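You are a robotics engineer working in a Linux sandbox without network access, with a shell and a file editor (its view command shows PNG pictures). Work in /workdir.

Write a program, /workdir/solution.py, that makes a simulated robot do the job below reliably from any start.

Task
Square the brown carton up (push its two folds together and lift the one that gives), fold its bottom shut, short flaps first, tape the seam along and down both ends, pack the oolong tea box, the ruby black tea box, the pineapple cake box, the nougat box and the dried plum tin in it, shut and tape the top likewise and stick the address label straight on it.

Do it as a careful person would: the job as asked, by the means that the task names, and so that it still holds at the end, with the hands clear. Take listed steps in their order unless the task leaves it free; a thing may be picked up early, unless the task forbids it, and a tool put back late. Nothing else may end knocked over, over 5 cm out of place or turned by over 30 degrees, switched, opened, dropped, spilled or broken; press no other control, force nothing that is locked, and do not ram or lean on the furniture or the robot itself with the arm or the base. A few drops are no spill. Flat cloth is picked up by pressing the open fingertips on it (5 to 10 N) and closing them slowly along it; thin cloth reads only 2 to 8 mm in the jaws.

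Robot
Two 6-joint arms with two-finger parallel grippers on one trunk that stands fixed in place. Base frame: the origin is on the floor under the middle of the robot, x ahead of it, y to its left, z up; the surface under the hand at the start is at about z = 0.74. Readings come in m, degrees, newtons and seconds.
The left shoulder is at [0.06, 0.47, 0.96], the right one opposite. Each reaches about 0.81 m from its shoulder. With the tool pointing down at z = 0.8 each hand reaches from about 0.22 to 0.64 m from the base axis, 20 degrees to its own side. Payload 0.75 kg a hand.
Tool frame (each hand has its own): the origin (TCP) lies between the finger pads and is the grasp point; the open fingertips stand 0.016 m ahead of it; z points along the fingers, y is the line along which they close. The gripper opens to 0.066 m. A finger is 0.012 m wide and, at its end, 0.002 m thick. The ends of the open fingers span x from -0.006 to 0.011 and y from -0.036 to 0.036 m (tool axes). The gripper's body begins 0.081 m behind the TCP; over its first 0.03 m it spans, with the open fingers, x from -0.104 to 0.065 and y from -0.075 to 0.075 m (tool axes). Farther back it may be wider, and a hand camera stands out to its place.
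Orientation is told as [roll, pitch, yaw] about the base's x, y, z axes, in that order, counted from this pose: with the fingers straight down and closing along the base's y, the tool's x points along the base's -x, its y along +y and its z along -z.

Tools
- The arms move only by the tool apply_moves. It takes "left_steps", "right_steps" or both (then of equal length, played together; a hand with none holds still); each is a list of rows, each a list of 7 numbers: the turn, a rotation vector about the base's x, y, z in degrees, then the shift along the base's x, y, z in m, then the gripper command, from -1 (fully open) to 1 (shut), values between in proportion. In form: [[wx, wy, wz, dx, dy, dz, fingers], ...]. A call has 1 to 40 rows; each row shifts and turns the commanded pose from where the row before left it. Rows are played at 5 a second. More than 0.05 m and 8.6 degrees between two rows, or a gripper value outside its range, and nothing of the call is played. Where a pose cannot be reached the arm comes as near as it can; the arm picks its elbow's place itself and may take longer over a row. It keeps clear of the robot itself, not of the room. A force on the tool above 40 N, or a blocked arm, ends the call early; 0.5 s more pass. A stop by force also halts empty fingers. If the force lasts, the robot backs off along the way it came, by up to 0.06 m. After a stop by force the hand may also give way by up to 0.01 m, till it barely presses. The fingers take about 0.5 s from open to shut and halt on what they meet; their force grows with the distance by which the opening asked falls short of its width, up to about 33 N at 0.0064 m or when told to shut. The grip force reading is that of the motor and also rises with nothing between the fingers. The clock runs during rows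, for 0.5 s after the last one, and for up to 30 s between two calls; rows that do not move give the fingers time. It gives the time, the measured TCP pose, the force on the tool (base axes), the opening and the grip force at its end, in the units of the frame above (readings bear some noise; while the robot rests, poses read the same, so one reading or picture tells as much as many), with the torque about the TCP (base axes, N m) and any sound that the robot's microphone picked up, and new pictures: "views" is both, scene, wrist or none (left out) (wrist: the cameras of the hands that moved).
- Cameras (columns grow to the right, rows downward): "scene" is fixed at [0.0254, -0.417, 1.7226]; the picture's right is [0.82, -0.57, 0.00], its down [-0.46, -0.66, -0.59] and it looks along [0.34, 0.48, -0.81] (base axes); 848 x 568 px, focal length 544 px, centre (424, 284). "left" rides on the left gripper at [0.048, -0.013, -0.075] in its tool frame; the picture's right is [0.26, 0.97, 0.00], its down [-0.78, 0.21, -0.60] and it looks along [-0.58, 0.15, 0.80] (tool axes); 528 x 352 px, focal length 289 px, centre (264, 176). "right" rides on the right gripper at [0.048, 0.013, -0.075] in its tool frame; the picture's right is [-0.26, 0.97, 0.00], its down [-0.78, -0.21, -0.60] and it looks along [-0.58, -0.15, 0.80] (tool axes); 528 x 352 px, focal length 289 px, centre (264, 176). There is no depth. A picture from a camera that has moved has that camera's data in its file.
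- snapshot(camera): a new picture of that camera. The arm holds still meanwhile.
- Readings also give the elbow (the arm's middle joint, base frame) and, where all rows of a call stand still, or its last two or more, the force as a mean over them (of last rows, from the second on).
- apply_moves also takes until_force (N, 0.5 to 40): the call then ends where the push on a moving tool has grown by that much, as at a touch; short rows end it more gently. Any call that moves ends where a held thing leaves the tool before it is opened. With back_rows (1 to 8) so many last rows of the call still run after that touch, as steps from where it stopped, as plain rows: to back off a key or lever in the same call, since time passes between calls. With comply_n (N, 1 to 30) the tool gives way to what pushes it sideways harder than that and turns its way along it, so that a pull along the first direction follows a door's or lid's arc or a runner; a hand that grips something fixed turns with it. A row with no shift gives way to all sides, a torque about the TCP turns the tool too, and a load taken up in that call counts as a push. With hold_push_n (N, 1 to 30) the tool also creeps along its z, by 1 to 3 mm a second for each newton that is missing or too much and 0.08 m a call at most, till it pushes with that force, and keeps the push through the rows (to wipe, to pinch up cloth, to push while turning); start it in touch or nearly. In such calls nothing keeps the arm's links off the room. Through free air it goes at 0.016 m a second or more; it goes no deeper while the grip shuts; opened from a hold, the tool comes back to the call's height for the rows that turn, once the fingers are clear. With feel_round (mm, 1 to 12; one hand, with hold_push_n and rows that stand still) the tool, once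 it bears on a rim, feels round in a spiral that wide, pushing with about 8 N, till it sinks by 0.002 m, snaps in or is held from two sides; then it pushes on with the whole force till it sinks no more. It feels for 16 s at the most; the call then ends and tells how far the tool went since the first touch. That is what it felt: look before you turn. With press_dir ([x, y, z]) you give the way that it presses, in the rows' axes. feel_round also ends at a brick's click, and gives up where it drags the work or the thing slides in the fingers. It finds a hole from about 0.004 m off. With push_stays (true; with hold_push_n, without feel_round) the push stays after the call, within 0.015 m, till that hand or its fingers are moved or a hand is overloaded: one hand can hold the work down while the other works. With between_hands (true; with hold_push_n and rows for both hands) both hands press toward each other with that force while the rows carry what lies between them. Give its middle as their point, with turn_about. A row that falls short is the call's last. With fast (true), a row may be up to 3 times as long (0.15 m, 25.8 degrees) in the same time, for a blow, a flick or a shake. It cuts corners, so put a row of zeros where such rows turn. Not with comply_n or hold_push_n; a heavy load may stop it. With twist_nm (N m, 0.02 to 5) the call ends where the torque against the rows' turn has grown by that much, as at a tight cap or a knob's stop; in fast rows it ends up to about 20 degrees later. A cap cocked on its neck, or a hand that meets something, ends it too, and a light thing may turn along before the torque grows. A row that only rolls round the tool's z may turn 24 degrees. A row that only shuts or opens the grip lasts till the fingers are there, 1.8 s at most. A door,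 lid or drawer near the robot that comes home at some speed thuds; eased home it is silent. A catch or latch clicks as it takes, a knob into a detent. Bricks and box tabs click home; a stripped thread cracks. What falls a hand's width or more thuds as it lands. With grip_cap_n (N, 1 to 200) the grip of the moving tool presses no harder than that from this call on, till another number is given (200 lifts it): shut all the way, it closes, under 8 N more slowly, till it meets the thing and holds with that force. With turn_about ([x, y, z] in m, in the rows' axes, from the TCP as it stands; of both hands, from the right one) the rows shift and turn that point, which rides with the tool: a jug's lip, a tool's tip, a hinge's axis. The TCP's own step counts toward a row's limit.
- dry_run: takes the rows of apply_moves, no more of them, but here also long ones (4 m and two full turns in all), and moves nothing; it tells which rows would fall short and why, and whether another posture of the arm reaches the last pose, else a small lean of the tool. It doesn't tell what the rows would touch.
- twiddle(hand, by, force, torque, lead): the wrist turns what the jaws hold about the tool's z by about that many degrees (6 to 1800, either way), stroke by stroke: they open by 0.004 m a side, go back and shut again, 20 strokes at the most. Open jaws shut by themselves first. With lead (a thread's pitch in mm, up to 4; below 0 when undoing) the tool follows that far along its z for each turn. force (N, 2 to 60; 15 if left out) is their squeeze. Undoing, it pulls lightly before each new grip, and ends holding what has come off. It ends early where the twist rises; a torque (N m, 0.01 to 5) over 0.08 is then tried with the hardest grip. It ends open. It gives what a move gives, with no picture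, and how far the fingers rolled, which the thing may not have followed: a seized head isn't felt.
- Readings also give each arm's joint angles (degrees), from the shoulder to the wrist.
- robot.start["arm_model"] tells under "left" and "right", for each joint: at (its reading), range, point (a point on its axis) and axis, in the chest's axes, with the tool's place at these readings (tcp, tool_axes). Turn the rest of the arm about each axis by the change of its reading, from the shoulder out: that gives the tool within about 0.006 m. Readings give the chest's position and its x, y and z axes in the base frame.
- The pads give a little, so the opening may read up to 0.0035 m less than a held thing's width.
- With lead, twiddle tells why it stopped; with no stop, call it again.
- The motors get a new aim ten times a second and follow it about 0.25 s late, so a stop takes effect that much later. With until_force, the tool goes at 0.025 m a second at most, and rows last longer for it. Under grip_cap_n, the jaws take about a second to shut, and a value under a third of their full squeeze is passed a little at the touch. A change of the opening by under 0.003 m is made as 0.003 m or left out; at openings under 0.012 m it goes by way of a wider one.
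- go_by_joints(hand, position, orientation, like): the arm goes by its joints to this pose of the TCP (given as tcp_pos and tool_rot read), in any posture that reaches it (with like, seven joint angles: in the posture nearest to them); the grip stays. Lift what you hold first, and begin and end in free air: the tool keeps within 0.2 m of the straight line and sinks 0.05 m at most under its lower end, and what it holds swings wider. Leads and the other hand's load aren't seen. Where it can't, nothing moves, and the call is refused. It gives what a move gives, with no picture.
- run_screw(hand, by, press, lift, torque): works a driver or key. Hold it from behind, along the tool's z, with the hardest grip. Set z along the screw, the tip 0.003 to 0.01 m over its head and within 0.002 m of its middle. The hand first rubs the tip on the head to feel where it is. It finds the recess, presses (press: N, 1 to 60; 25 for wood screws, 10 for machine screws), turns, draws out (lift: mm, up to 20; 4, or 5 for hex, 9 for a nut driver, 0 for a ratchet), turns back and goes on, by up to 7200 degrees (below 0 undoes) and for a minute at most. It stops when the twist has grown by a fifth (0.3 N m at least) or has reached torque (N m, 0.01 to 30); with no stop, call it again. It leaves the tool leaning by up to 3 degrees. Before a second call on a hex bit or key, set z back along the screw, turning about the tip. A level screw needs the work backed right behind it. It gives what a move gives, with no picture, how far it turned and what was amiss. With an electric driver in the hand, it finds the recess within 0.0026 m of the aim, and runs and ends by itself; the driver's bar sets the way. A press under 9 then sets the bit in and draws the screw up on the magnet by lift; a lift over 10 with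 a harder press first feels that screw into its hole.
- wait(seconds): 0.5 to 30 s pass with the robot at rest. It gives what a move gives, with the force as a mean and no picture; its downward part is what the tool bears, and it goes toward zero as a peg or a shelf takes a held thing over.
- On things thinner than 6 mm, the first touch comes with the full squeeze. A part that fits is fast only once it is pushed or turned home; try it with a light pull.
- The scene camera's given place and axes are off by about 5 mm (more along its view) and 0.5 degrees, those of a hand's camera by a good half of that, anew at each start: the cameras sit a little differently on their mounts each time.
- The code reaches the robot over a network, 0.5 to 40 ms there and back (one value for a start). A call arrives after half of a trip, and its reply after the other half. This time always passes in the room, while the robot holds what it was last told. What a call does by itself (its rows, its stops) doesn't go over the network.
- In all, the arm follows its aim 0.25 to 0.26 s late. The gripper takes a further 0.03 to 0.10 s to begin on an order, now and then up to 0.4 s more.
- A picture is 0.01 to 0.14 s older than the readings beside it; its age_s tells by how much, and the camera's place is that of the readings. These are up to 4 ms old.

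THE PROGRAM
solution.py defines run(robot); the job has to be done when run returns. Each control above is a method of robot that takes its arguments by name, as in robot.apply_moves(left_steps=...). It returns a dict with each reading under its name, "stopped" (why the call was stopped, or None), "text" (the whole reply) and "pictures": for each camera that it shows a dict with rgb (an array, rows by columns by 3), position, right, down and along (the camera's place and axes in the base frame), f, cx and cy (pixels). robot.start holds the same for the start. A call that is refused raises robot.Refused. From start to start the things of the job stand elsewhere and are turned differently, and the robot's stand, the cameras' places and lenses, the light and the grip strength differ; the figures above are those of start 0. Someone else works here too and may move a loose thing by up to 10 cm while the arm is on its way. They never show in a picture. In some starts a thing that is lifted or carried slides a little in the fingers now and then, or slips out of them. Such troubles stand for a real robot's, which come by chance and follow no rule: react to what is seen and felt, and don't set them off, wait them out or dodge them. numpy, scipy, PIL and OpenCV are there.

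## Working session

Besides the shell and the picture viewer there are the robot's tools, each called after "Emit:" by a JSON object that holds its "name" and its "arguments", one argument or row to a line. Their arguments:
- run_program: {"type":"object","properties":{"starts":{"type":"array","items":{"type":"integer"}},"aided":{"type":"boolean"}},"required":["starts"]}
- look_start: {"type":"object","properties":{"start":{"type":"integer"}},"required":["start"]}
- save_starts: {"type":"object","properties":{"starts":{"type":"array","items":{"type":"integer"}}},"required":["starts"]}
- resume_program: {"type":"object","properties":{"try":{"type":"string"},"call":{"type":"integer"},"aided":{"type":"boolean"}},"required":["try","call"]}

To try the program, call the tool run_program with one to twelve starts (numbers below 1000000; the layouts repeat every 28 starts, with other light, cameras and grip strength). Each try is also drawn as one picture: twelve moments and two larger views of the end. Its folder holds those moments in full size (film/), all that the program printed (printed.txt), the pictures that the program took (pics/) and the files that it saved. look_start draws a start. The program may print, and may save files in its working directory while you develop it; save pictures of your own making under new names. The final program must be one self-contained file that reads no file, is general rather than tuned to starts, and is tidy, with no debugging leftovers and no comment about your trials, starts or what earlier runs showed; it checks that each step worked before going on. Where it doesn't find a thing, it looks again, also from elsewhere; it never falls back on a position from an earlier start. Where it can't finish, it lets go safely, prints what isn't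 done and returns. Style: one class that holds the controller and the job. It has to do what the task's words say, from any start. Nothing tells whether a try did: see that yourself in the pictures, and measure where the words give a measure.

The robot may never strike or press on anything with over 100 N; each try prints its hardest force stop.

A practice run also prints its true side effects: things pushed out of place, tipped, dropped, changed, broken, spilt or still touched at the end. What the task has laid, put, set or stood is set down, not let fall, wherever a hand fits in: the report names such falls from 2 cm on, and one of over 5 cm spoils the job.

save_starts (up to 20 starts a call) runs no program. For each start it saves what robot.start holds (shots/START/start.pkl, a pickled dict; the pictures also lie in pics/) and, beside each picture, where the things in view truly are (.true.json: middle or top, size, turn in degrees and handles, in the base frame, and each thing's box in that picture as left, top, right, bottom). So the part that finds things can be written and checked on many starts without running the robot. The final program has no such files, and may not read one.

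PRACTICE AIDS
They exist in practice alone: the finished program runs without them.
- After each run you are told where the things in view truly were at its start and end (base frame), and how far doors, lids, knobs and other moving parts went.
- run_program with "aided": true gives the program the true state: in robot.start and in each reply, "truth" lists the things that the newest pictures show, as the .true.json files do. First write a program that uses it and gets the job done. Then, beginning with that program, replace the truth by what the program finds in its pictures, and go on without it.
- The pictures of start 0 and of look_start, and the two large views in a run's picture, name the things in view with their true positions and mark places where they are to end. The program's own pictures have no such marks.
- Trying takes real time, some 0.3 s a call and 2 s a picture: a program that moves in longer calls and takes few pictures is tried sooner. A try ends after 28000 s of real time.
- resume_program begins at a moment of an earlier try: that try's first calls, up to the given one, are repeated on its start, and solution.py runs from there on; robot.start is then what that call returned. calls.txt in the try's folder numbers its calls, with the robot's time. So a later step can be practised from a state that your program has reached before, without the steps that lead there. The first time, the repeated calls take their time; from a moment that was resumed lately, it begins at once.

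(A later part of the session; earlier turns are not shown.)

```bash
cd /workdir && cat src/c_ctl.py
```

```text
class Job:
    """The controller and the job. Poses are true ones; the joints' zero errors are taken out here."""

    def __init__(self, robot):
        self.robot = robot
        self.reading = robot.start
        self.zero = {hand: np.zeros(6) for hand in HANDS}
        self.trim = {hand: np.zeros(6) for hand in HANDS}
        self.heading = {hand: np.zeros(6) for hand in HANDS}
        self.opening = {hand: OPEN for hand in HANDS}
        self.sent = {hand: self.read_pose(hand) for hand in HANDS}
        self.plan = {hand: self.joints(hand) for hand in HANDS}
        self.mount, self.gains, self.heard = {}, {}, []

    # ------------------------------------------------------------------ motion

    def call(self, name, **arguments):
        reply = getattr(self.robot, name)(**arguments)
        if "time_s" in reply:
            self.reading = reply
            self.heard += re.findall(r"\w+", "".join(re.findall(r"heard:(.*)", reply["text"])))
        return reply

    @staticmethod
    def joint_signs(hand):
        return vec(-1, 1, 1, -1, 1, -1) if hand == "left" else np.ones(6)

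    def read_pose(self, hand):
        rotation = Rotation.from_euler("xyz", self.reading[hand + "_tool_rot"], degrees=True)
        return pose(self.reading[hand + "_tcp_pos"], rotation.as_matrix() @ DOWN[:3, :3])

    def joints(self, hand):
        rough = np.delete(self.reading[hand + "_joint angles"], 2) * self.joint_signs(hand)
        fine = follow(hand, rough, [self.read_pose(hand)])[0][0]
        return (fine if np.abs(fine - rough).max() < 1 else rough) + self.zero[hand]

    def where(self, hand):
        return forward(hand, self.joints(hand))

    def aim(self, hand):
        return forward(hand, self.plan[hand])

    def width(self, hand):
        return self.reading[hand + "_gripper_width"]

    def command(self, hand, q, previous):
        """The pose to ask for so that the soft, rubbing joints come to rest at the angles q."""
        moving = np.abs(q - previous) > 0.01
        self.heading[hand] = np.where(moving, np.sign(q - previous), self.heading[hand])
        torque = gravity_torques(hand, q)
        lead = self.heading[hand] * (FRICTION + FRICTION_PER_NM * np.abs(torque)) - SAG_PER_NM * torque
        return forward(hand, q - self.zero[hand] + lead + self.trim[hand])

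    def pressing(self, hand, T, force):
        """The pose to go to so that the fingers' end, held back at T, presses with this force."""
        q = follow(hand, self.plan[hand], subdivide(self.aim(hand), [T]))[0][-1]
        _, axes, points = links(hand, q)
        return forward(hand, q + YIELD_PER_NM * (np.cross(axes, apply(T, 0.016 * Z) - points) @ force))

    def move(self, left=None, right=None, speed=0.12, spin=30.0, dwell=0, **options):
        """Takes the hands through their poses in step."""
        goals = {hand: [g] if isinstance(g, np.ndarray) else list(g)
                 for hand, g in zip(HANDS, (left, right)) if g is not None}
        paths = {hand: [self.aim(hand)] for hand in goals}
        for leg in range(max(map(len, goals.values()))):
            starts = {hand: path[-1] for hand, path in paths.items()}
            steps = {hand: difference(starts[hand], g[min(leg, len(g) - 1)]) for hand, g in goals.items()}
            seconds = max(max(np.linalg.norm(s[:3]) / spin, np.linalg.norm(s[3:]) / speed) for s in steps.values())
            n = int(5 * seconds) + 1
            for hand, path in paths.items():
                path += [advanced(starts[hand], steps[hand] * k / n) for k in range(1, n + 1)]
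        angles = {}
        for hand, path in paths.items():
            angles[hand], room = follow(hand, self.plan[hand], path[1:])
            if room < -3:
                raise Trouble(f"the {hand} hand cannot reach")
            angles[hand] += angles[hand][-1:] * dwell
        self.play(angles, **options)

    def play(self, angles, **options):
        """Plays joint angles as rows, splitting what is too long for one row."""
        marks = {hand: [(self.sent[hand], self.plan[hand])] for hand in angles}
        for row in zip(*angles.values()):
            row = {hand: (marks[hand][-1][1], q) for hand, q in zip(angles, row)}
            for part in np.linspace(0, 1, 2 + int(max(np.abs(b - a).max() for a, b in row.values()) / 12))[1:]:
                ends = {hand: a + part * (b - a) for hand, (a, b) in row.items()}
                starts = {hand: marks[hand][-1] for hand in row}
                steps = {hand: difference(starts[hand][0], self.command(hand, q, starts[hand][1]))
                         for hand, q in ends.items()}
                n = 1 + int(max(max(np.linalg.norm(s[:3]) / 8.4, np.linalg.norm(s[3:]) / 0.049) for s in steps.values()))
                for hand, q in ends.items():
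                    marks[hand] += [(advanced(starts[hand][0], steps[hand] * k / n), q) for k in range(1, n + 1)]
        for first in range(0, len(next(iter(marks.values()))) - 1, 40):
            parts = {hand: m[first:first + 41] for hand, m in marks.items()}
            rows = {hand + "_steps": [[*difference(a[0], b[0]).tolist(), 1 - 2 * self.opening[hand] / OPEN]
                                      for a, b in zip(part, part[1:])] for hand, part in parts.items()}
            reply = self.call("apply_moves", **rows, **options)
            short = [hand for hand in parts if f"{hand} hand out of reach" in reply["text"]]
            for hand, part in parts.items():
                self.sent[hand], self.plan[hand] = part[-1]
                if reply["stopped"] or hand in short or np.abs(self.joints(hand) - self.plan[hand]).max() > 40:
                    self.rejoin(hand, [mark[0] for mark in part], reply["stopped"] or "")
            if reply["stopped"] or short:
                raise Trouble(reply["stopped"] or f"the {short[0]} hand is out of reach")

    def rejoin(self, hand, commands, why):
        """After a call that ended early, takes up the pose that the robot now holds as its command."""
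        self.plan[hand] = self.joints(hand)
        self.sent[hand] = self.read_pose(hand)
        row = re.search(r"row (\d+)", why)
        if row and "row's line" in why:
            last = min(int(row.group(1)), len(commands) - 1)
            line = subdivide(commands[max(last - 3, 0)], commands[max(last - 2, 1):last + 1], 0.0005)
            self.sent[hand] = min(line, key=lambda T: np.linalg.norm(T[:3, 3] - self.sent[hand][:3, 3]))

    def settle(self, *hands, at=(0, 0, 0), within=0.002):
        """Trims the commands until this point of hands in free air rests where it is meant to."""
        for _ in range(3):
            off = [hand for hand in hands if np.linalg.norm(apply(self.where(hand), at) - apply(self.aim(hand), at)) > within]
            if not off:
                return
            for hand in off:
                error = np.clip(self.plan[hand] - self.joints(hand), -2, 2)
                lagging = (error * self.heading[hand] >= 0) | (np.abs(error) < 0.1)
                self.trim[hand] = self.trim[hand] + np.where(lagging, error, 0.5 * error)
                self.heading[hand] = np.where(lagging, self.heading[hand], np.sign(error))
            self.play({hand: [self.plan[hand]] for hand in off})

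    def jaws(self, left=None, right=None, **options):
        openings = {hand: o for hand, o in zip(HANDS, (left, right)) if o is not None}
        self.opening.update(openings)
        self.play({hand: [self.plan[hand]] * 3 for hand in openings}, **options)

    def swing(self, hand, q):
        """Goes by the joints to the angles q."""
        self.trim[hand] = np.zeros(6)
        goal = self.command(hand, q, self.plan[hand])
        euler = Rotation.from_matrix(goal[:3, :3] @ DOWN[:3, :3].T).as_euler("xyz", degrees=True)
        self.call("go_by_joints", hand=hand, position=goal[:3, 3].tolist(), orientation=euler.tolist(),
                  like=np.insert(q * self.joint_signs(hand), 2, 0).tolist())
        self.sent[hand], self.plan[hand] = goal, q

    def glide(self, left=None, right=None, **options):
        """Takes the arms evenly to these joint angles (the right arm's are given as the left one's mirror image)."""
        goals = {hand: q * (1 if hand == "left" else self.joint_signs("left"))
                 for hand, q in zip(HANDS, (left, right)) if q is not None}
        n = 2 + int(max(np.abs(q - self.plan[hand]).max() for hand, q in goals.items()) / 8)
        self.play({hand: [*np.linspace(self.plan[hand], q, n)[1:], q, q] for hand, q in goals.items()}, **options)

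    def travel(self, left=None, right=None):
        """Takes the hands through free air to their paths' first poses, in postures that suit the rest."""
        straight = {}
        for hand, path in zip(HANDS, (left, right)):
            if path is not None:
                q, most = best_posture(hand, path)
                if room_along(hand, self.plan[hand], path) > min(6, most - 1):
                    straight[hand] = path[0]
                else:
                    self.swing(hand, q)
        if straight:
            self.move(**straight, speed=0.2, spin=38)

    def park(self, *hands):
        self.travel(**{hand: [forward(hand, REST * self.joint_signs(hand) * self.joint_signs("left"))] for hand in hands})

    # ------------------------------------------------------------------ seeing

    def view(self, camera):
        picture = self.call("snapshot", camera=camera)["pictures"][camera]
        if camera not in self.mount:
            carrier = self.read_pose(camera) if camera in HANDS else pose()
            self.mount[camera] = inverse(carrier) @ camera_pose(picture)
        view = dict(camera=camera, rgb=balanced(picture["rgb"], self.gains.get(camera, np.ones(3))), f=picture["f"],
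                    pose=self.mount[camera], centre=vec(picture["cx"], picture["cy"]) - 0.5)
        if camera in HANDS:
            view.update(joints=self.joints(camera), pose=self.where(camera) @ self.mount[camera])
        return view

    def survey(self):
        self.glide(REST, REST)
        views = []
        for k in range(len(SURVEY)):
            self.glide(SURVEY[k], SURVEY[k ^ 1])
            views += [self.view(hand) for hand in HANDS]
        self.glide(REST, REST)
        return views + [self.view("scene")]

    def calibrate(self, views):
        """Finds the joints' zero errors and the cameras' true places from pictures of the room."""
        def unpack(errors):
            parts = errors.reshape(5, 6)
            return (dict(zip(HANDS, parts[3:])),
                    {name: advanced(self.mount[name], e) for name, e in zip((*HANDS, "scene"), parts)})

        def cameras(errors):
            zero, mount = unpack(errors)
            return [forward(v["camera"], v["joints"] + zero[v["camera"]]) @ mount[v["camera"]]
                    if "joints" in v else mount["scene"] for v in views]

        errors, covariance = bundle(views, cameras, SPREAD)
        self.gains = {camera: balance([view for view in views if view["camera"] == camera]) for camera in self.mount}
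        for view, T in zip(views, cameras(errors)):
            view.update(pose=T, rgb=balanced(view["rgb"], self.gains[view["camera"]]))
        self.zero, self.mount = unpack(errors)
        for hand in HANDS:
            self.plan[hand] = self.plan[hand] + self.zero[hand]

    def watching(self, hand, target, distance, pitch, swerve=0):
        """A pose from which the hand's camera sees the target clear of the fingers."""
        azimuth = np.degrees(np.arctan2(target[1] - 0.47 * SIDE[hand], target[0] - 0.06)) + swerve
        along, right = bearing(azimuth, pitch - 10), bearing(azimuth + 90, 0)
        camera = pose(target - distance * bearing(azimuth, pitch), np.column_stack([right, np.cross(along, right), along]))
        return camera @ inverse(self.mount[hand])

    def looks(self, target, hands=HANDS, distance=0.45):
        """Yields more and more views of the target, from ever new places. The right hand keeps out of the scene's view."""
        views = []
        for pitch, swerve, more in ((54, 0, 0), (64, 25, -0.03), (48, -25, 0.03)):
            poses = {}
            for hand, back in itertools.product(hands, (2, 1, 0)):
                aside = swerve if hand == "left" else 25 - swerve
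                path = [self.watching(hand, target, distance + more + 0.03 * back, pitch - 7 * back, aside)]
                if best_posture(hand, path)[1] > 3:
                    poses[hand] = path
            if poses:
                self.opening.update(dict.fromkeys(poses, OPEN))
                self.travel(**poses)
                self.jaws(**dict.fromkeys(poses, OPEN))
            views = views + [self.view(camera) for camera in (*poses, "scene")]
            yield views

    def locate(self, name, looks, colours, shape, guess, spread, within=0.003, least=0.5):
        """Fits the shape to views, taking further ones until it fits well and its first values are certain."""
        for views in looks:
            for widen in (1, 2.5):
                values, share, doubt = fit(views, colours, shape, guess, widen * np.array(spread))
                if share > least and doubt[:2].max() < within:
                    return values
        raise Trouble(f"the {name} is not to be seen")
```

```bash
cd /workdir && cat src/d_square.py
```

```text
    # ------------------------------------------------------------------ the job: finding the things

    def get_ready(self):
        views = self.survey()
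        self.calibrate(views)
        middle = vec(0.45, 0.05, TABLE)

        def again(target):
            return itertools.chain([views], self.looks(target))

        flat = carton(FLAT, [0] * 4, True)
        x, y, yaw = self.locate("carton", again(middle), ["card"], lambda p: moved(lying(*p, FLAT), flat),
                                (0.47, 0.1, 0), (0.12, 0.2, 25))
        self.edge = self.locate("table's edge", again(middle), ["table"],
                                lambda p: [block((p[0], 0.7), (y - 0.5, y + 0.4), (TABLE,))], [x - 0.2], [0.07], least=0.1)[0]
        self.gun_home = self.see_gun(again(vec(x, y - 0.37, TABLE)), placed(x + 0.15, y - 0.42, 0), 0.1)
        self.lane, self.stock, self.feeder = y - HALF_WIDTH, vec(x - 0.01, y + 0.26, BOARD), placed(x - 0.02, y - 0.54, 0, 0.815)
        self.box, self.skew, self.lean = placed(x, y, yaw), FLAT, {}

    def see_lying_carton(self):
        x, y = self.box[:2, 3]
        x, y, yaw, self.skew = self.locate(
            "carton", self.looks(vec(x, y - 0.06, TABLE + 0.03)), ["card"],
            lambda p: moved(lying(*p), carton(p[3], [0] * 4, True)),
            (x, y, yaw_of(self.box), self.skew), (0.05, 0.05, 10, 2 if self.skew < 5 else 15))
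        self.box = placed(x, y, yaw)

    def see_carton(self, looks=None, loose=12):
        """Updates the standing carton's place, skew and upper flaps."""
        x, y = self.box[:2, 3]
        found = self.locate("carton", looks or self.looks(vec(x, y, self.top() - 0.02)), ["card"],
                            lambda p: moved(placed(*p[:3], TABLE), carton(p[3], p[4:], self.legs)),
                            (x, y, yaw_of(self.box), 90, *self.flaps), (0.025, 0.025, 8, loose / 2 if self.legs else 1, *[loose] * 4),
                            least=0.3 if min(self.flaps) < -20 else 0.45)
        self.box, self.skew, self.flaps = placed(*found[:3]), found[3], found[4:]

    def see_gun(self, looks, guess, spread=0.05):
        found = self.locate("tape gun", looks, ["red", "amber"], lambda p: gun(placed(*p, TABLE + 0.029) @ pose(-GRIP)),
                            (*apply(guess, GRIP)[:2], yaw_of(guess)), (spread, spread, 20), least=0.4)
        return placed(*found, TABLE + 0.029) @ pose(-GRIP)

    def top(self):
        """The height of the shut flaps' outer face."""
        return TABLE + WALL + (LEG + 0.002 if self.legs else 0.004)

    # ------------------------------------------------------------------ the job: squaring up

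    def open_out(self):
        """Pushes the flat carton's folds together and lifts the right one until the walls stand."""
        self.see_lying_carton()
        F, low = self.box, vec(-0.02, HALF_LENGTH, TABLE + CARD)

        def finger(hand, point, lean):
            return F @ pose(point) @ turn(Y, -15) @ tip((0, 0, 0), bearing(-90 * SIDE[hand], 90 - lean), -X)

        def diagonal(angle):
            return vec(0, -2 * HALF_LENGTH - 2 * HALF_WIDTH * cos(angle), 2 * HALF_WIDTH * sin(angle))

        def pushing(angle, force):
            push = F[:3, :3] @ unit(diagonal(angle)) * force
            fold = low + (0, -np.interp(angle, (56, 66, 80), (0.006, 0.085, 0.1)), 0)
            rise, lean = np.interp(angle, (48, 56, 90), (-0.001, 0.008, 0.018)), np.interp(angle, (48, 90), (22, 48))
            left = finger("left", fold + (0, 0.002, rise), lean)
            right = finger("right", fold + diagonal(angle) - (0, 0.004, 0.005 + 0.005 * sin(angle)), 10)
            return dict(left=self.pressing("left", left, push * (1, 1, 0) - 3 * Z * (angle < 30)),
                        right=self.pressing("right", right, -push))

        def span():
            return np.linalg.norm(apply(self.where("left"), 0.016 * Z) - apply(self.where("right"), 0.016 * Z))

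        def beside(height):
            return dict(left=finger("left", low + (0, 0.011, height), 10),
                        right=finger("right", low + diagonal(self.skew) + (0, -0.019, height - 0.003), 5))

        self.opening.update(left=0, right=0)
        self.travel(**{hand: [T, beside(0)[hand]] for hand, T in beside(0.12).items()})
        self.move(**beside(0.02), speed=0.1)
        self.settle(*HANDS)
        self.move(**beside(0), speed=0.04)
        force = 19
        self.move(**pushing(self.skew, 3), speed=0.04)
        self.move(**pushing(self.skew, force), speed=0.04)
        extra = span() - np.linalg.norm(diagonal(self.skew))
        for angle in (a for a in (14, 26, 38, 48, 56, 66, 78, 90) if a > self.skew):
            for _ in range(3):
                self.move(**pushing(angle, force), speed=0.05)
                excess = span() - extra - np.linalg.norm(diagonal(angle))
                force = np.clip(force + 300 * excess, 5, 25 if angle < 50 else 18)
                if excess < 0.005:
                    break
            if not -0.03 < excess < 0.015:
                break
        for back, part in ((78, 0.8), (66, 0.6), (56, 0.4), (48, 0.2), (38, 0)):
            if back < angle:
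                self.move(**pushing(back, force * part), speed=0.07)
        clear = {hand: F @ shift(y=0.012 * SIDE[hand]) @ inverse(F) @ T for hand, T in pushing(28, 0).items()}
        self.move(**{hand: [T, shift(z=0.14) @ T] for hand, T in clear.items()}, speed=0.08)
        self.box, self.skew = F @ shift(y=-0.02), 38
        self.see_lying_carton()
        if self.skew < 20:
            raise Trouble("the carton did not give")

    @staticmethod
    def pinching(hand, box, skew, lean):
        """The pose that pinches a long upper flap of the carton, whose foot has this pose."""
        point = SIDE[hand] * vec(HALF_WIDTH * sin(skew) + CARD / 2, 0.058 - HALF_WIDTH * cos(skew), 0)
        return box @ tool(point + (LEG + WALL + FLAP - 0.024) * Z, bearing(-90 * SIDE[hand], 90 - lean), SIDE[hand] * Y)

    def stand_up(self):
        """Takes the opened carton by its back bottom flap and stands it on its top flaps."""
        skew, depth = self.skew, HALF_WIDTH * sin(self.skew) + CARD
        start = lying(*self.box[:2, 3], yaw_of(self.box), skew) @ shift(x=-depth)
        goal = placed(self.edge + 0.13, np.clip(0.02, self.lane - 0.06, self.lane + 0.02), 0, TABLE) @ shift(x=-depth)
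        step = difference(start @ turn(Y, 90), goal)

        def tipped(angle, lift, lean):
            part = max(0, angle - 20) / 70
            foot = shift(z=lift) @ advanced(start @ turn(Y, 90), step * part) @ turn(Y, angle - 90) @ shift(x=depth)
            return self.pinching("left", foot, skew, lean)

        def path(lean):
            axes = tipped(20, 0, lean)[:3, :3]
            entering = [pose(tipped(angle, 0, lean)[:3, 3] + out * start[:3, 2] + up * Z, axes)
                        for angle, out, up in ((0, 0.045, 0.13), (0, 0.045, 0), (0, 0, 0), (14, 0, 0))]
            return entering + [tipped(angle, 0.012, lean) for angle in range(20, 91, 10)] + [tipped(90, 0.001, lean)]

        self.lean["left"] = easiest("left", (28, 24, 33, 38, 52, 57), path)
        way = path(self.lean["left"])
        self.opening["left"] = 0.05
        self.park("right")
        self.travel(left=way)
        self.move(left=way[1])
        self.settle("left")
        self.move(left=way[2:4], speed=0.06)
        self.jaws(left=0)
        if not 0.0008 < self.width("left") < 0.012:
            raise Trouble("the fingers missed the carton's flap")
        self.move(left=way[4:], speed=0.08, spin=22)
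        self.box, self.legs, self.flaps = placed(*goal[:2, 3], 0) @ shift(x=depth), True, np.zeros(4)

    def overbend(self, to, place):
        """Shears the standing carton past square, so that it springs back to square, and sets it at place."""
        def pins(hand, lean):
            skews = [*np.linspace(self.skew, to, 10), *np.linspace(to, 90, 5)[1:]]
            poses = [self.pinching(hand, shift(z=TABLE + 0.002) @ box, skew, lean)
                     for box, skew in [*zip(itertools.repeat(self.box), skews), (place, 90)]]
            return [shift(0, 0.03 * SIDE[hand], 0.08) @ poses[0], *poses, shift(z=0.08) @ poses[-1]]

        def through(part, **options):
            self.move(**{hand: pins(hand, self.lean[hand])[part] for hand in HANDS}, **options)

        free = [hand for hand in HANDS if self.opening[hand] > 0]
        for hand in free:
            self.lean[hand], self.opening[hand] = easiest(hand, (28, 35, 42, 48), lambda lean: pins(hand, lean)), 0.05
        self.travel(**{hand: pins(hand, self.lean[hand]) for hand in free})
        through(slice(1, 2), speed=0.08)
        self.jaws(left=0, right=0)
        if not all(0.0008 < self.width(hand) < 0.012 for hand in HANDS):
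            raise Trouble("the fingers missed the carton's flaps")
        through(slice(2, 11), speed=0.07, dwell=10)
        through(slice(11, 16), speed=0.07)
        self.settle(*HANDS, within=0.004)
        self.jaws(left=0.025, right=0.025)
        through(slice(16, 17), speed=0.1)
        self.box, self.skew = place, 90
        self.see_carton()

    def square_up(self):
        self.open_out()
        self.stand_up()
        self.overbend(143, self.folding_place())

    def folding_place(self):
        return placed(max(0.385, self.edge + 0.1), np.clip(0.04, self.lane - 0.07, self.lane + 0.08), 0)
```

```bash
cd /workdir && cat src/e_fold.py
```

```text
    # ------------------------------------------------------------------ the job: folding the flaps

    def holding(self, x=0.0, height=0.0, azimuth=-90):
        """The left hand's pose with a fingertip on each long flap."""
        return self.box @ tip((x, 0.06, self.top() + height), bearing(azimuth, 28), -Z)

    def wedging(self, x=0.0, y=0.0, z=0.0):
        """The left hand's pose, or so far from it, with a fingertip on the right short flap and a finger's back on the left one."""
        return self.box @ shift(0.04 + x, y - 0.017, self.top() - 0.032 + z) @ turn(Y, -12) @ tip((0, 0, 0), bearing(-90, 65), -X)

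    def fold_short_flaps(self):
        """Folds both short flaps in at once. The left hand stays on them."""
        def short(hand, inward, height, lean):
            point = (0, SIDE[hand] * (HALF_LENGTH - inward), self.top() + height)
            return self.box @ tip(point, bearing(-90 * SIDE[hand], 90 - lean), -X)

        sweep = [(-0.085, 0.114, 45), (-0.085, 0.014, 45), (-0.045, 0.026, 45), (-0.01, 0.046, 30), (0.03, 0.046, 22),
                 (0.04, 0.019, 22), (0.04, -0.018, 22), (0.036, -0.046, 22)]
        paths = {hand: [short(hand, *stop) for stop in sweep] for hand in HANDS}
        self.opening.update(left=0, right=0)
        self.travel(**paths)
        self.move(**{hand: paths[hand][1] for hand in HANDS})
        self.settle(*HANDS)
        self.move(**{hand: paths[hand][2:] for hand in HANDS}, speed=0.06, dwell=5)
        self.move([short("left", 0.04, -0.006, 22), short("left", 0.04, 0.054, 15)],
                  [short("right", 0.04, -0.018, 30), short("right", 0.04, -0.018, 48)])
        self.opening["left"] = OPEN
        self.move(left=self.wedging(y=0.015, z=0.075))
        self.move(left=[self.wedging(y=0.015, z=0.03), self.wedging()], speed=0.05)
        self.move(right=[short("right", 0, 0.024, 50), short("right", -0.04, 0.064, 50)])

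    def bending(self, hand, angle, out=0.0, down=0.0):
        """The pose that pinches a long flap from its end: the back one for the left hand, the front one for the right."""
        side = SIDE[hand]
        hinge = self.box @ shift(x=side * (HALF_WIDTH + CARD / 2), z=self.top() - 0.0025 - down) @ turn(Y, -side * angle)
        return hinge @ tool((0, side * (0.096 + out), 0.056), bearing(-90 * side, 17), side * Z)

    def bend_flap(self, hand, start, end):
        """Takes a long flap between the open fingers, raises it if it is spread, pinches it and bends it in."""
        upright = self.bending(hand, max(start, 0))
        path = [pose(self.bending(hand, start, out)[:3, 3], upright[:3, :3]) for out in (0.06, 0)] + [upright]
        path += [self.bending(hand, angle, down=0.003) for angle in np.linspace(max(start, 0), end, 9)]
        self.opening[hand] = 0.045 if start > -15 else OPEN
        self.travel(**{hand: path + [self.bending(hand, 76)]})
        self.move(**{hand: path[1:3]}, speed=0.07)
        self.jaws(**{hand: 0}, grip_cap_n=200)
        if not 0.0008 < self.width(hand) < 0.012:
            raise Trouble("the fingers missed a long flap")
        self.move(**{hand: path[3:]}, speed=0.05, dwell=3)

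    def fold_long_flaps(self):
        """Bends the long flaps in with a pinch, as the light carton would slide off a push. The left hand stays on them."""
        def pushing(angle, y=0.0):
            x, z = apply(turn(Y, -angle), (0.006, 0, 0.051))[::2]
            return self.box @ shift(y=y) @ inverse(self.box) @ self.holding(HALF_WIDTH + 0.025 + x, z - 0.0025, -105)

        self.bend_flap("right", self.flaps[0], 36)
        self.move(left=[self.wedging(0.015, 0.005, 0.03), self.wedging(0.01, 0.04, 0.12), self.wedging(0.01, 0.16, 0.12)])
        self.move(right=[self.bending("right", angle, down=0.003) for angle in (60, 76)], speed=0.05)
        self.bend_flap("left", self.flaps[2], 78)
        self.move(left=[self.bending("left", angle) for angle in (58, 38)], speed=0.06)
        self.jaws(left=0.04)
        self.move(left=[self.bending("left", 30, 0.06), pushing(10, 0.09), pushing(10)])
        self.move(left=[*map(pushing, (28, 45, 60)), self.holding(0, 0.022), self.holding(0, 0.016)], speed=0.05)
        self.jaws(right=0.008)
        self.move(right=self.bending("right", 78, 0.07), speed=0.06)
        self.move(self.holding(0, -0.008), shift(0, -0.03, 0.08) @ self.bending("right", 45, 0.07), speed=0.08)
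        self.flaps = np.full(4, 90.0)
        self.see_carton(self.looks(vec(*self.box[:2, 3], self.top() - 0.03), ["right"]))
        if min(self.flaps[0], self.flaps[2]) < 75:
            raise Trouble("the flaps did not fold shut")

    # ------------------------------------------------------------------ the job: taping

    def in_hand(self, swivel=None, play=None):
        """The gun's pose in the right hand. It swivels between the pads, and tilts by the jaws' play."""
        swivel, play = self.swivel if swivel is None else swivel, self.droop if play is None else play
        return turn(Y, -swivel - 90) @ turn(Z, play) @ pose(-GRIP - self.slid)

    def see_gun_in_hand(self):
        """Shows the gun to the cameras, beside the carton, and finds how it sits in the fingers."""
        def shape(p):
            return gun(self.where("right") @ turn(Y, -p[0] - 90) @ turn(Z, p[1]) @ pose(-GRIP - (p[2], 0, p[3])))

        def looks():
            for y, slope in ((-0.21, 45), (-0.19, 35), (-0.23, 55)):
                self.move(right=self.rolling(y, 0.06, slope), dwell=2)
                yield [self.view(camera) for camera in (*HANDS, "scene")]

        if self.width("right") < 0.012:
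            raise Trouble("the tape gun has slipped out")
        found = self.locate("tape gun in the hand", looks(), ["red", "amber"], shape,
                            (self.swivel, self.droop, *self.slid[::2]), (7, 4, 0.012, 0.005), within=2, least=0.28)
        self.swivel, self.droop, self.slid = found[0], found[1], vec(found[2], 0, found[3])

    def leaning(self, rest, bank, swivel, height=0.0):
        """The right hand's pose while the gun is raised from its resting pose about its nose; bank 90 is flat."""
        return shift(z=height) @ rest @ turn_about(NOSE, Y, 90 - bank) @ inverse(self.in_hand(swivel, 0))

    def take_gun(self):
        """Grips the lying gun's handle and lets the gun swivel under its weight until it hangs ahead of the fingers."""
        self.slid, self.droop, rest = 0.011 * Z, 0.0, self.gun_home
        rest = self.see_gun(self.looks(apply(rest, (-0.16, 0.04, 0)), ["right"], 0.33), rest)
        self.opening["right"] = OPEN
        self.travel(right=[self.leaning(rest, 90, 90, 0.1), self.leaning(rest, 32, -3)])
        for _ in range(3):
            self.move(right=self.leaning(rest, 90, 90, 0.06))
            self.settle("right")
            seen, before = self.see_gun(iter([[self.view("right"), self.view("scene")]]), rest), rest
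            rest = seen
            if np.linalg.norm(apply(seen, GRIP) - apply(before, GRIP)) < 0.01:
                break
        self.move(right=self.leaning(rest, 90, 90), speed=0.05)
        self.jaws(right=0, grip_cap_n=200)
        if not 0.012 < self.width("right") < 0.028:
            raise Trouble("the fingers missed the tape gun")
        self.move(right=[self.leaning(rest, bank, 1.6 * bank - 54) for bank in (75, 60, 45, 32)], speed=0.08)
        self.move(right=self.leaning(rest, 32, -3, 0.12))
        hanging, tilt = self.aim("right"), 28
        self.swivel, self.slid = -30, vec(-0.016, 0, -0.003)
        for _ in range(3):
            self.move(right=hanging @ turn(Y, -tilt), spin=20)
            self.see_gun_in_hand()
            if self.swivel < -25:
                break
            tilt += self.swivel + 30

    def put_gun_back(self):
        self.slid[2] = 0.011
        self.move(right=self.leaning(self.gun_home, 15, self.swivel, 0.08))
        self.move(right=[self.leaning(self.gun_home, 15 + 75 * k, self.swivel + (80 - self.swivel) * k, 0.002)
                         for k in np.linspace(0, 1, 6)], speed=0.07)
        self.jaws(right=OPEN)
        self.move(right=shift(z=0.1) @ self.aim("right"), speed=0.08)

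    def rolling(self, y, height, slope, play=None, box=None):
        """The right hand's pose with the roller's axis there over the seam, and the gun's nose sloping down to the left."""
        axes = np.column_stack([bearing(90, slope), bearing(90, slope - 90), X])
        return ((self.box if box is None else box) @ pose((0, y, self.top() + height), axes)
                @ inverse(self.in_hand(play=play)))

    def roll(self, *stops, speed=0.04):
        """Takes the roller through these stops, and steers it back over the seam at each. The arm flexes with the slope."""
        for stop in stops:
            self.move(right=self.rolling(*stop, box=self.box @ shift(x=self.steer)), speed=speed, spin=12)
            off = (inverse(self.box) @ self.where("right") @ self.in_hand())[0, 3] - self.aside - FLEX * (stop[2] - 45)
            self.steer = np.clip(self.steer - 0.7 * off, self.aside - 0.02, self.aside + 0.02)

    def hover(self, *stops):
        """Takes the roller through free air, and lines it up at the last stop."""
        self.steer, self.heard = self.aside + FLEX * (stops[-1][2] - 45), []
        self.move(right=[self.rolling(*stop, box=self.box @ shift(x=self.steer)) for stop in stops])
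        self.settle("right", at=self.in_hand()[:3, 3], within=0.003)

    def tack(self):
        """Joins the long flaps with a short strip, so that the left hand is free. The tape rips as it goes down."""
        for self.aside in (-0.003, -0.012, 0.006, -0.02, 0.014):
            self.hover((0, 0.04, 48))
            self.roll(*[(y, ROLLER - PRESS, 48, PLAY) for y in (0.005, -0.025, -0.085)])
            self.move(right=[self.rolling(-0.1, 0.035, 48), self.rolling(-0.21, 0.06, 45)], speed=0.06)
            if self.heard.count("rip") > 2:
                self.move(left=shift(z=0.07) @ self.aim("left"), speed=0.05)
                return
        raise Trouble("the tape does not take on the seam")

    def behind(self, gap, height=-0.05, box=None, hand="left"):
        """The hand's pose with both open fingertips at the carton's end on its side."""
        point = (0, SIDE[hand] * (END + gap), self.top() + height)
        return (self.box if box is None else box) @ tip(point, bearing(-90 * SIDE[hand], 35), -Z)

    def push_box(self, place):
        """Pushes the shut carton to the right."""
        self.opening["left"] = OPEN
        self.move([self.behind(0.03, 0.05), self.behind(0.025)], self.rolling(-0.21, 0.06, 45, box=place))
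        self.move(left=[self.behind(0.006), self.behind(0.004, box=place)], speed=0.05)
        self.box = place
        self.move(left=[self.behind(0.025), self.behind(0.04, 0.06)])
        self.see_carton(self.looks(vec(*place[:2, 3], self.top() - 0.03), ["left"]), 6)

    def steadying(self, height):
        return self.box @ tip((-0.048, 0.06, self.top() + height), bearing(-35, 35), -Z) @ turn(Z, 45) @ shift(y=0.011)

    def strip(self, place, whole):
        """Rolls tape up the left end and along the seam, or only along its last part. Then brings the carton to place,
        rolls down the right end and cuts."""
        wall, deck = END + ROLLER - 0.011, ROLLER - PRESS
        self.opening["left"] = 0.02
        self.travel(left=[self.steadying(0.05), self.steadying(0)])
        self.move(left=self.steadying(-0.013), speed=0.03)
        if whole:
            self.hover((0, 0.06, 45), (END + 0.04, 0.05, 45), (END + 0.04, 0, 50), (END + 0.038, -0.042, 70))
            self.roll((wall, -0.042, 78, PLAY), (wall, -0.005, 70, PLAY), (wall + 0.004, 0.007, 60, PLAY),
                      (END - 0.008, deck + 0.007, 50, PLAY), speed=0.02)
            self.roll((0.06, deck, 46, PLAY))
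        else:
            self.hover((0, 0.04, 42))
        self.roll((0, deck, 42, PLAY), (-0.07, deck + 0.003, 32, PLAY))
        self.roll((-END - 0.014, deck + 0.005, 27, PLAY), (-END - 0.028, 0, 27), speed=0.02)
        self.opening["left"] = OPEN
        over = self.box @ tip((-0.03, END + 0.02, self.top() + 0.06), bearing(-62, 62), -Z)
        self.move(left=[self.steadying(0.04), over, self.behind(0.04, 0.04), self.behind(0.025)])
        self.move(left=self.behind(0), speed=0.04)
        self.roll((-wall, -0.016, 27, -PLAY), speed=0.02)
        self.box, self.heard = place, []
        self.move(self.behind(0), self.rolling(-wall, -0.016, 27, -PLAY, place @ shift(x=self.steer)), speed=0.05)
        for deeper in (0, 0.004, 0.008):
            self.roll(*[(deeper - wall, height, 27, -PLAY) for height in (0.002, -0.025, -0.05)], speed=0.02)
            if "rip" in self.heard:
                break
        self.roll((-wall - 0.002, -0.05, 58, -PLAY), (-END - 0.03, -0.045, 45, -PLAY))
        self.move([self.behind(0.025), self.behind(0.04, 0.06)],
                  [self.rolling(-END - 0.05, -0.03, 40), self.rolling(-0.21, 0.06, 45)], speed=0.08)

    def taped(self, views):
        """The shares of the left end's first 36 mm, of the seam, and of the right end's on which the views show tape."""
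        down, along = np.arange(0.006, 0.037, 0.005), np.linspace(-0.104, 0.104, 27)
        shares = []
        for normal, line in ((Y, END * Y - down[:, None] * Z), (Z, along[:, None] * Y), (-Y, -END * Y - down[:, None] * Z)):
            points = apply(self.box @ shift(z=self.top()), line[:, None] + vec(-0.012, 0.012, -0.045, 0.045)[:, None] * X)
            seen = np.zeros(len(line), bool)
            for view in views:
                if unit(view["pose"][:3, 3] - points[0, 0]) @ self.box[:3, :3] @ normal > 0.15:
                    rgb = sample(cv2.GaussianBlur(np.float32(view["rgb"]), (0, 0), 1), project(view, points)[0]) + 1
                    warmth = np.log(rgb[..., 0] / rgb[..., 2])
                    seen |= (warmth[:, :2].min(1) - warmth[:, 2:].max(1) > 0.055) & (warmth[:, 2:].max(1) > 0.25)
            shares.append(seen.mean())
        return shares

    def taping_place(self):
        def box(y):
            return placed(self.edge + 0.1, y, 0)

        return box(easiest("right", np.arange(-0.04, -0.17, -0.01),
                           lambda y: [self.rolling(END, -0.042, 78, PLAY, box(y)), self.rolling(END + 0.04, 0.05, 45, box=box(y))]))

    def tape(self):
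        home, done = self.folding_place(), np.zeros(3, bool)
        self.take_gun()
        self.tack()
        for self.aside in (-0.004, -0.004, -0.012, 0.004):
            whole = not done[:2].all()
            if whole:
                self.push_box(self.taping_place())
            self.see_gun_in_hand()
            self.strip(home, whole)
            views = next(self.looks(apply(self.box, (0, 0.05, self.top())), ["left"], 0.36))
            self.see_carton(iter([views]), 6)
            self.move(left=self.watching("left", apply(self.box, (0, END, self.top() - 0.02)), 0.27, 38))
            done |= np.array(self.taped([*views, self.view("left")])) > 0.8
            if done.all():
                return self.put_gun_back()
        raise Trouble("the tape does not cover the seam and both ends")
```

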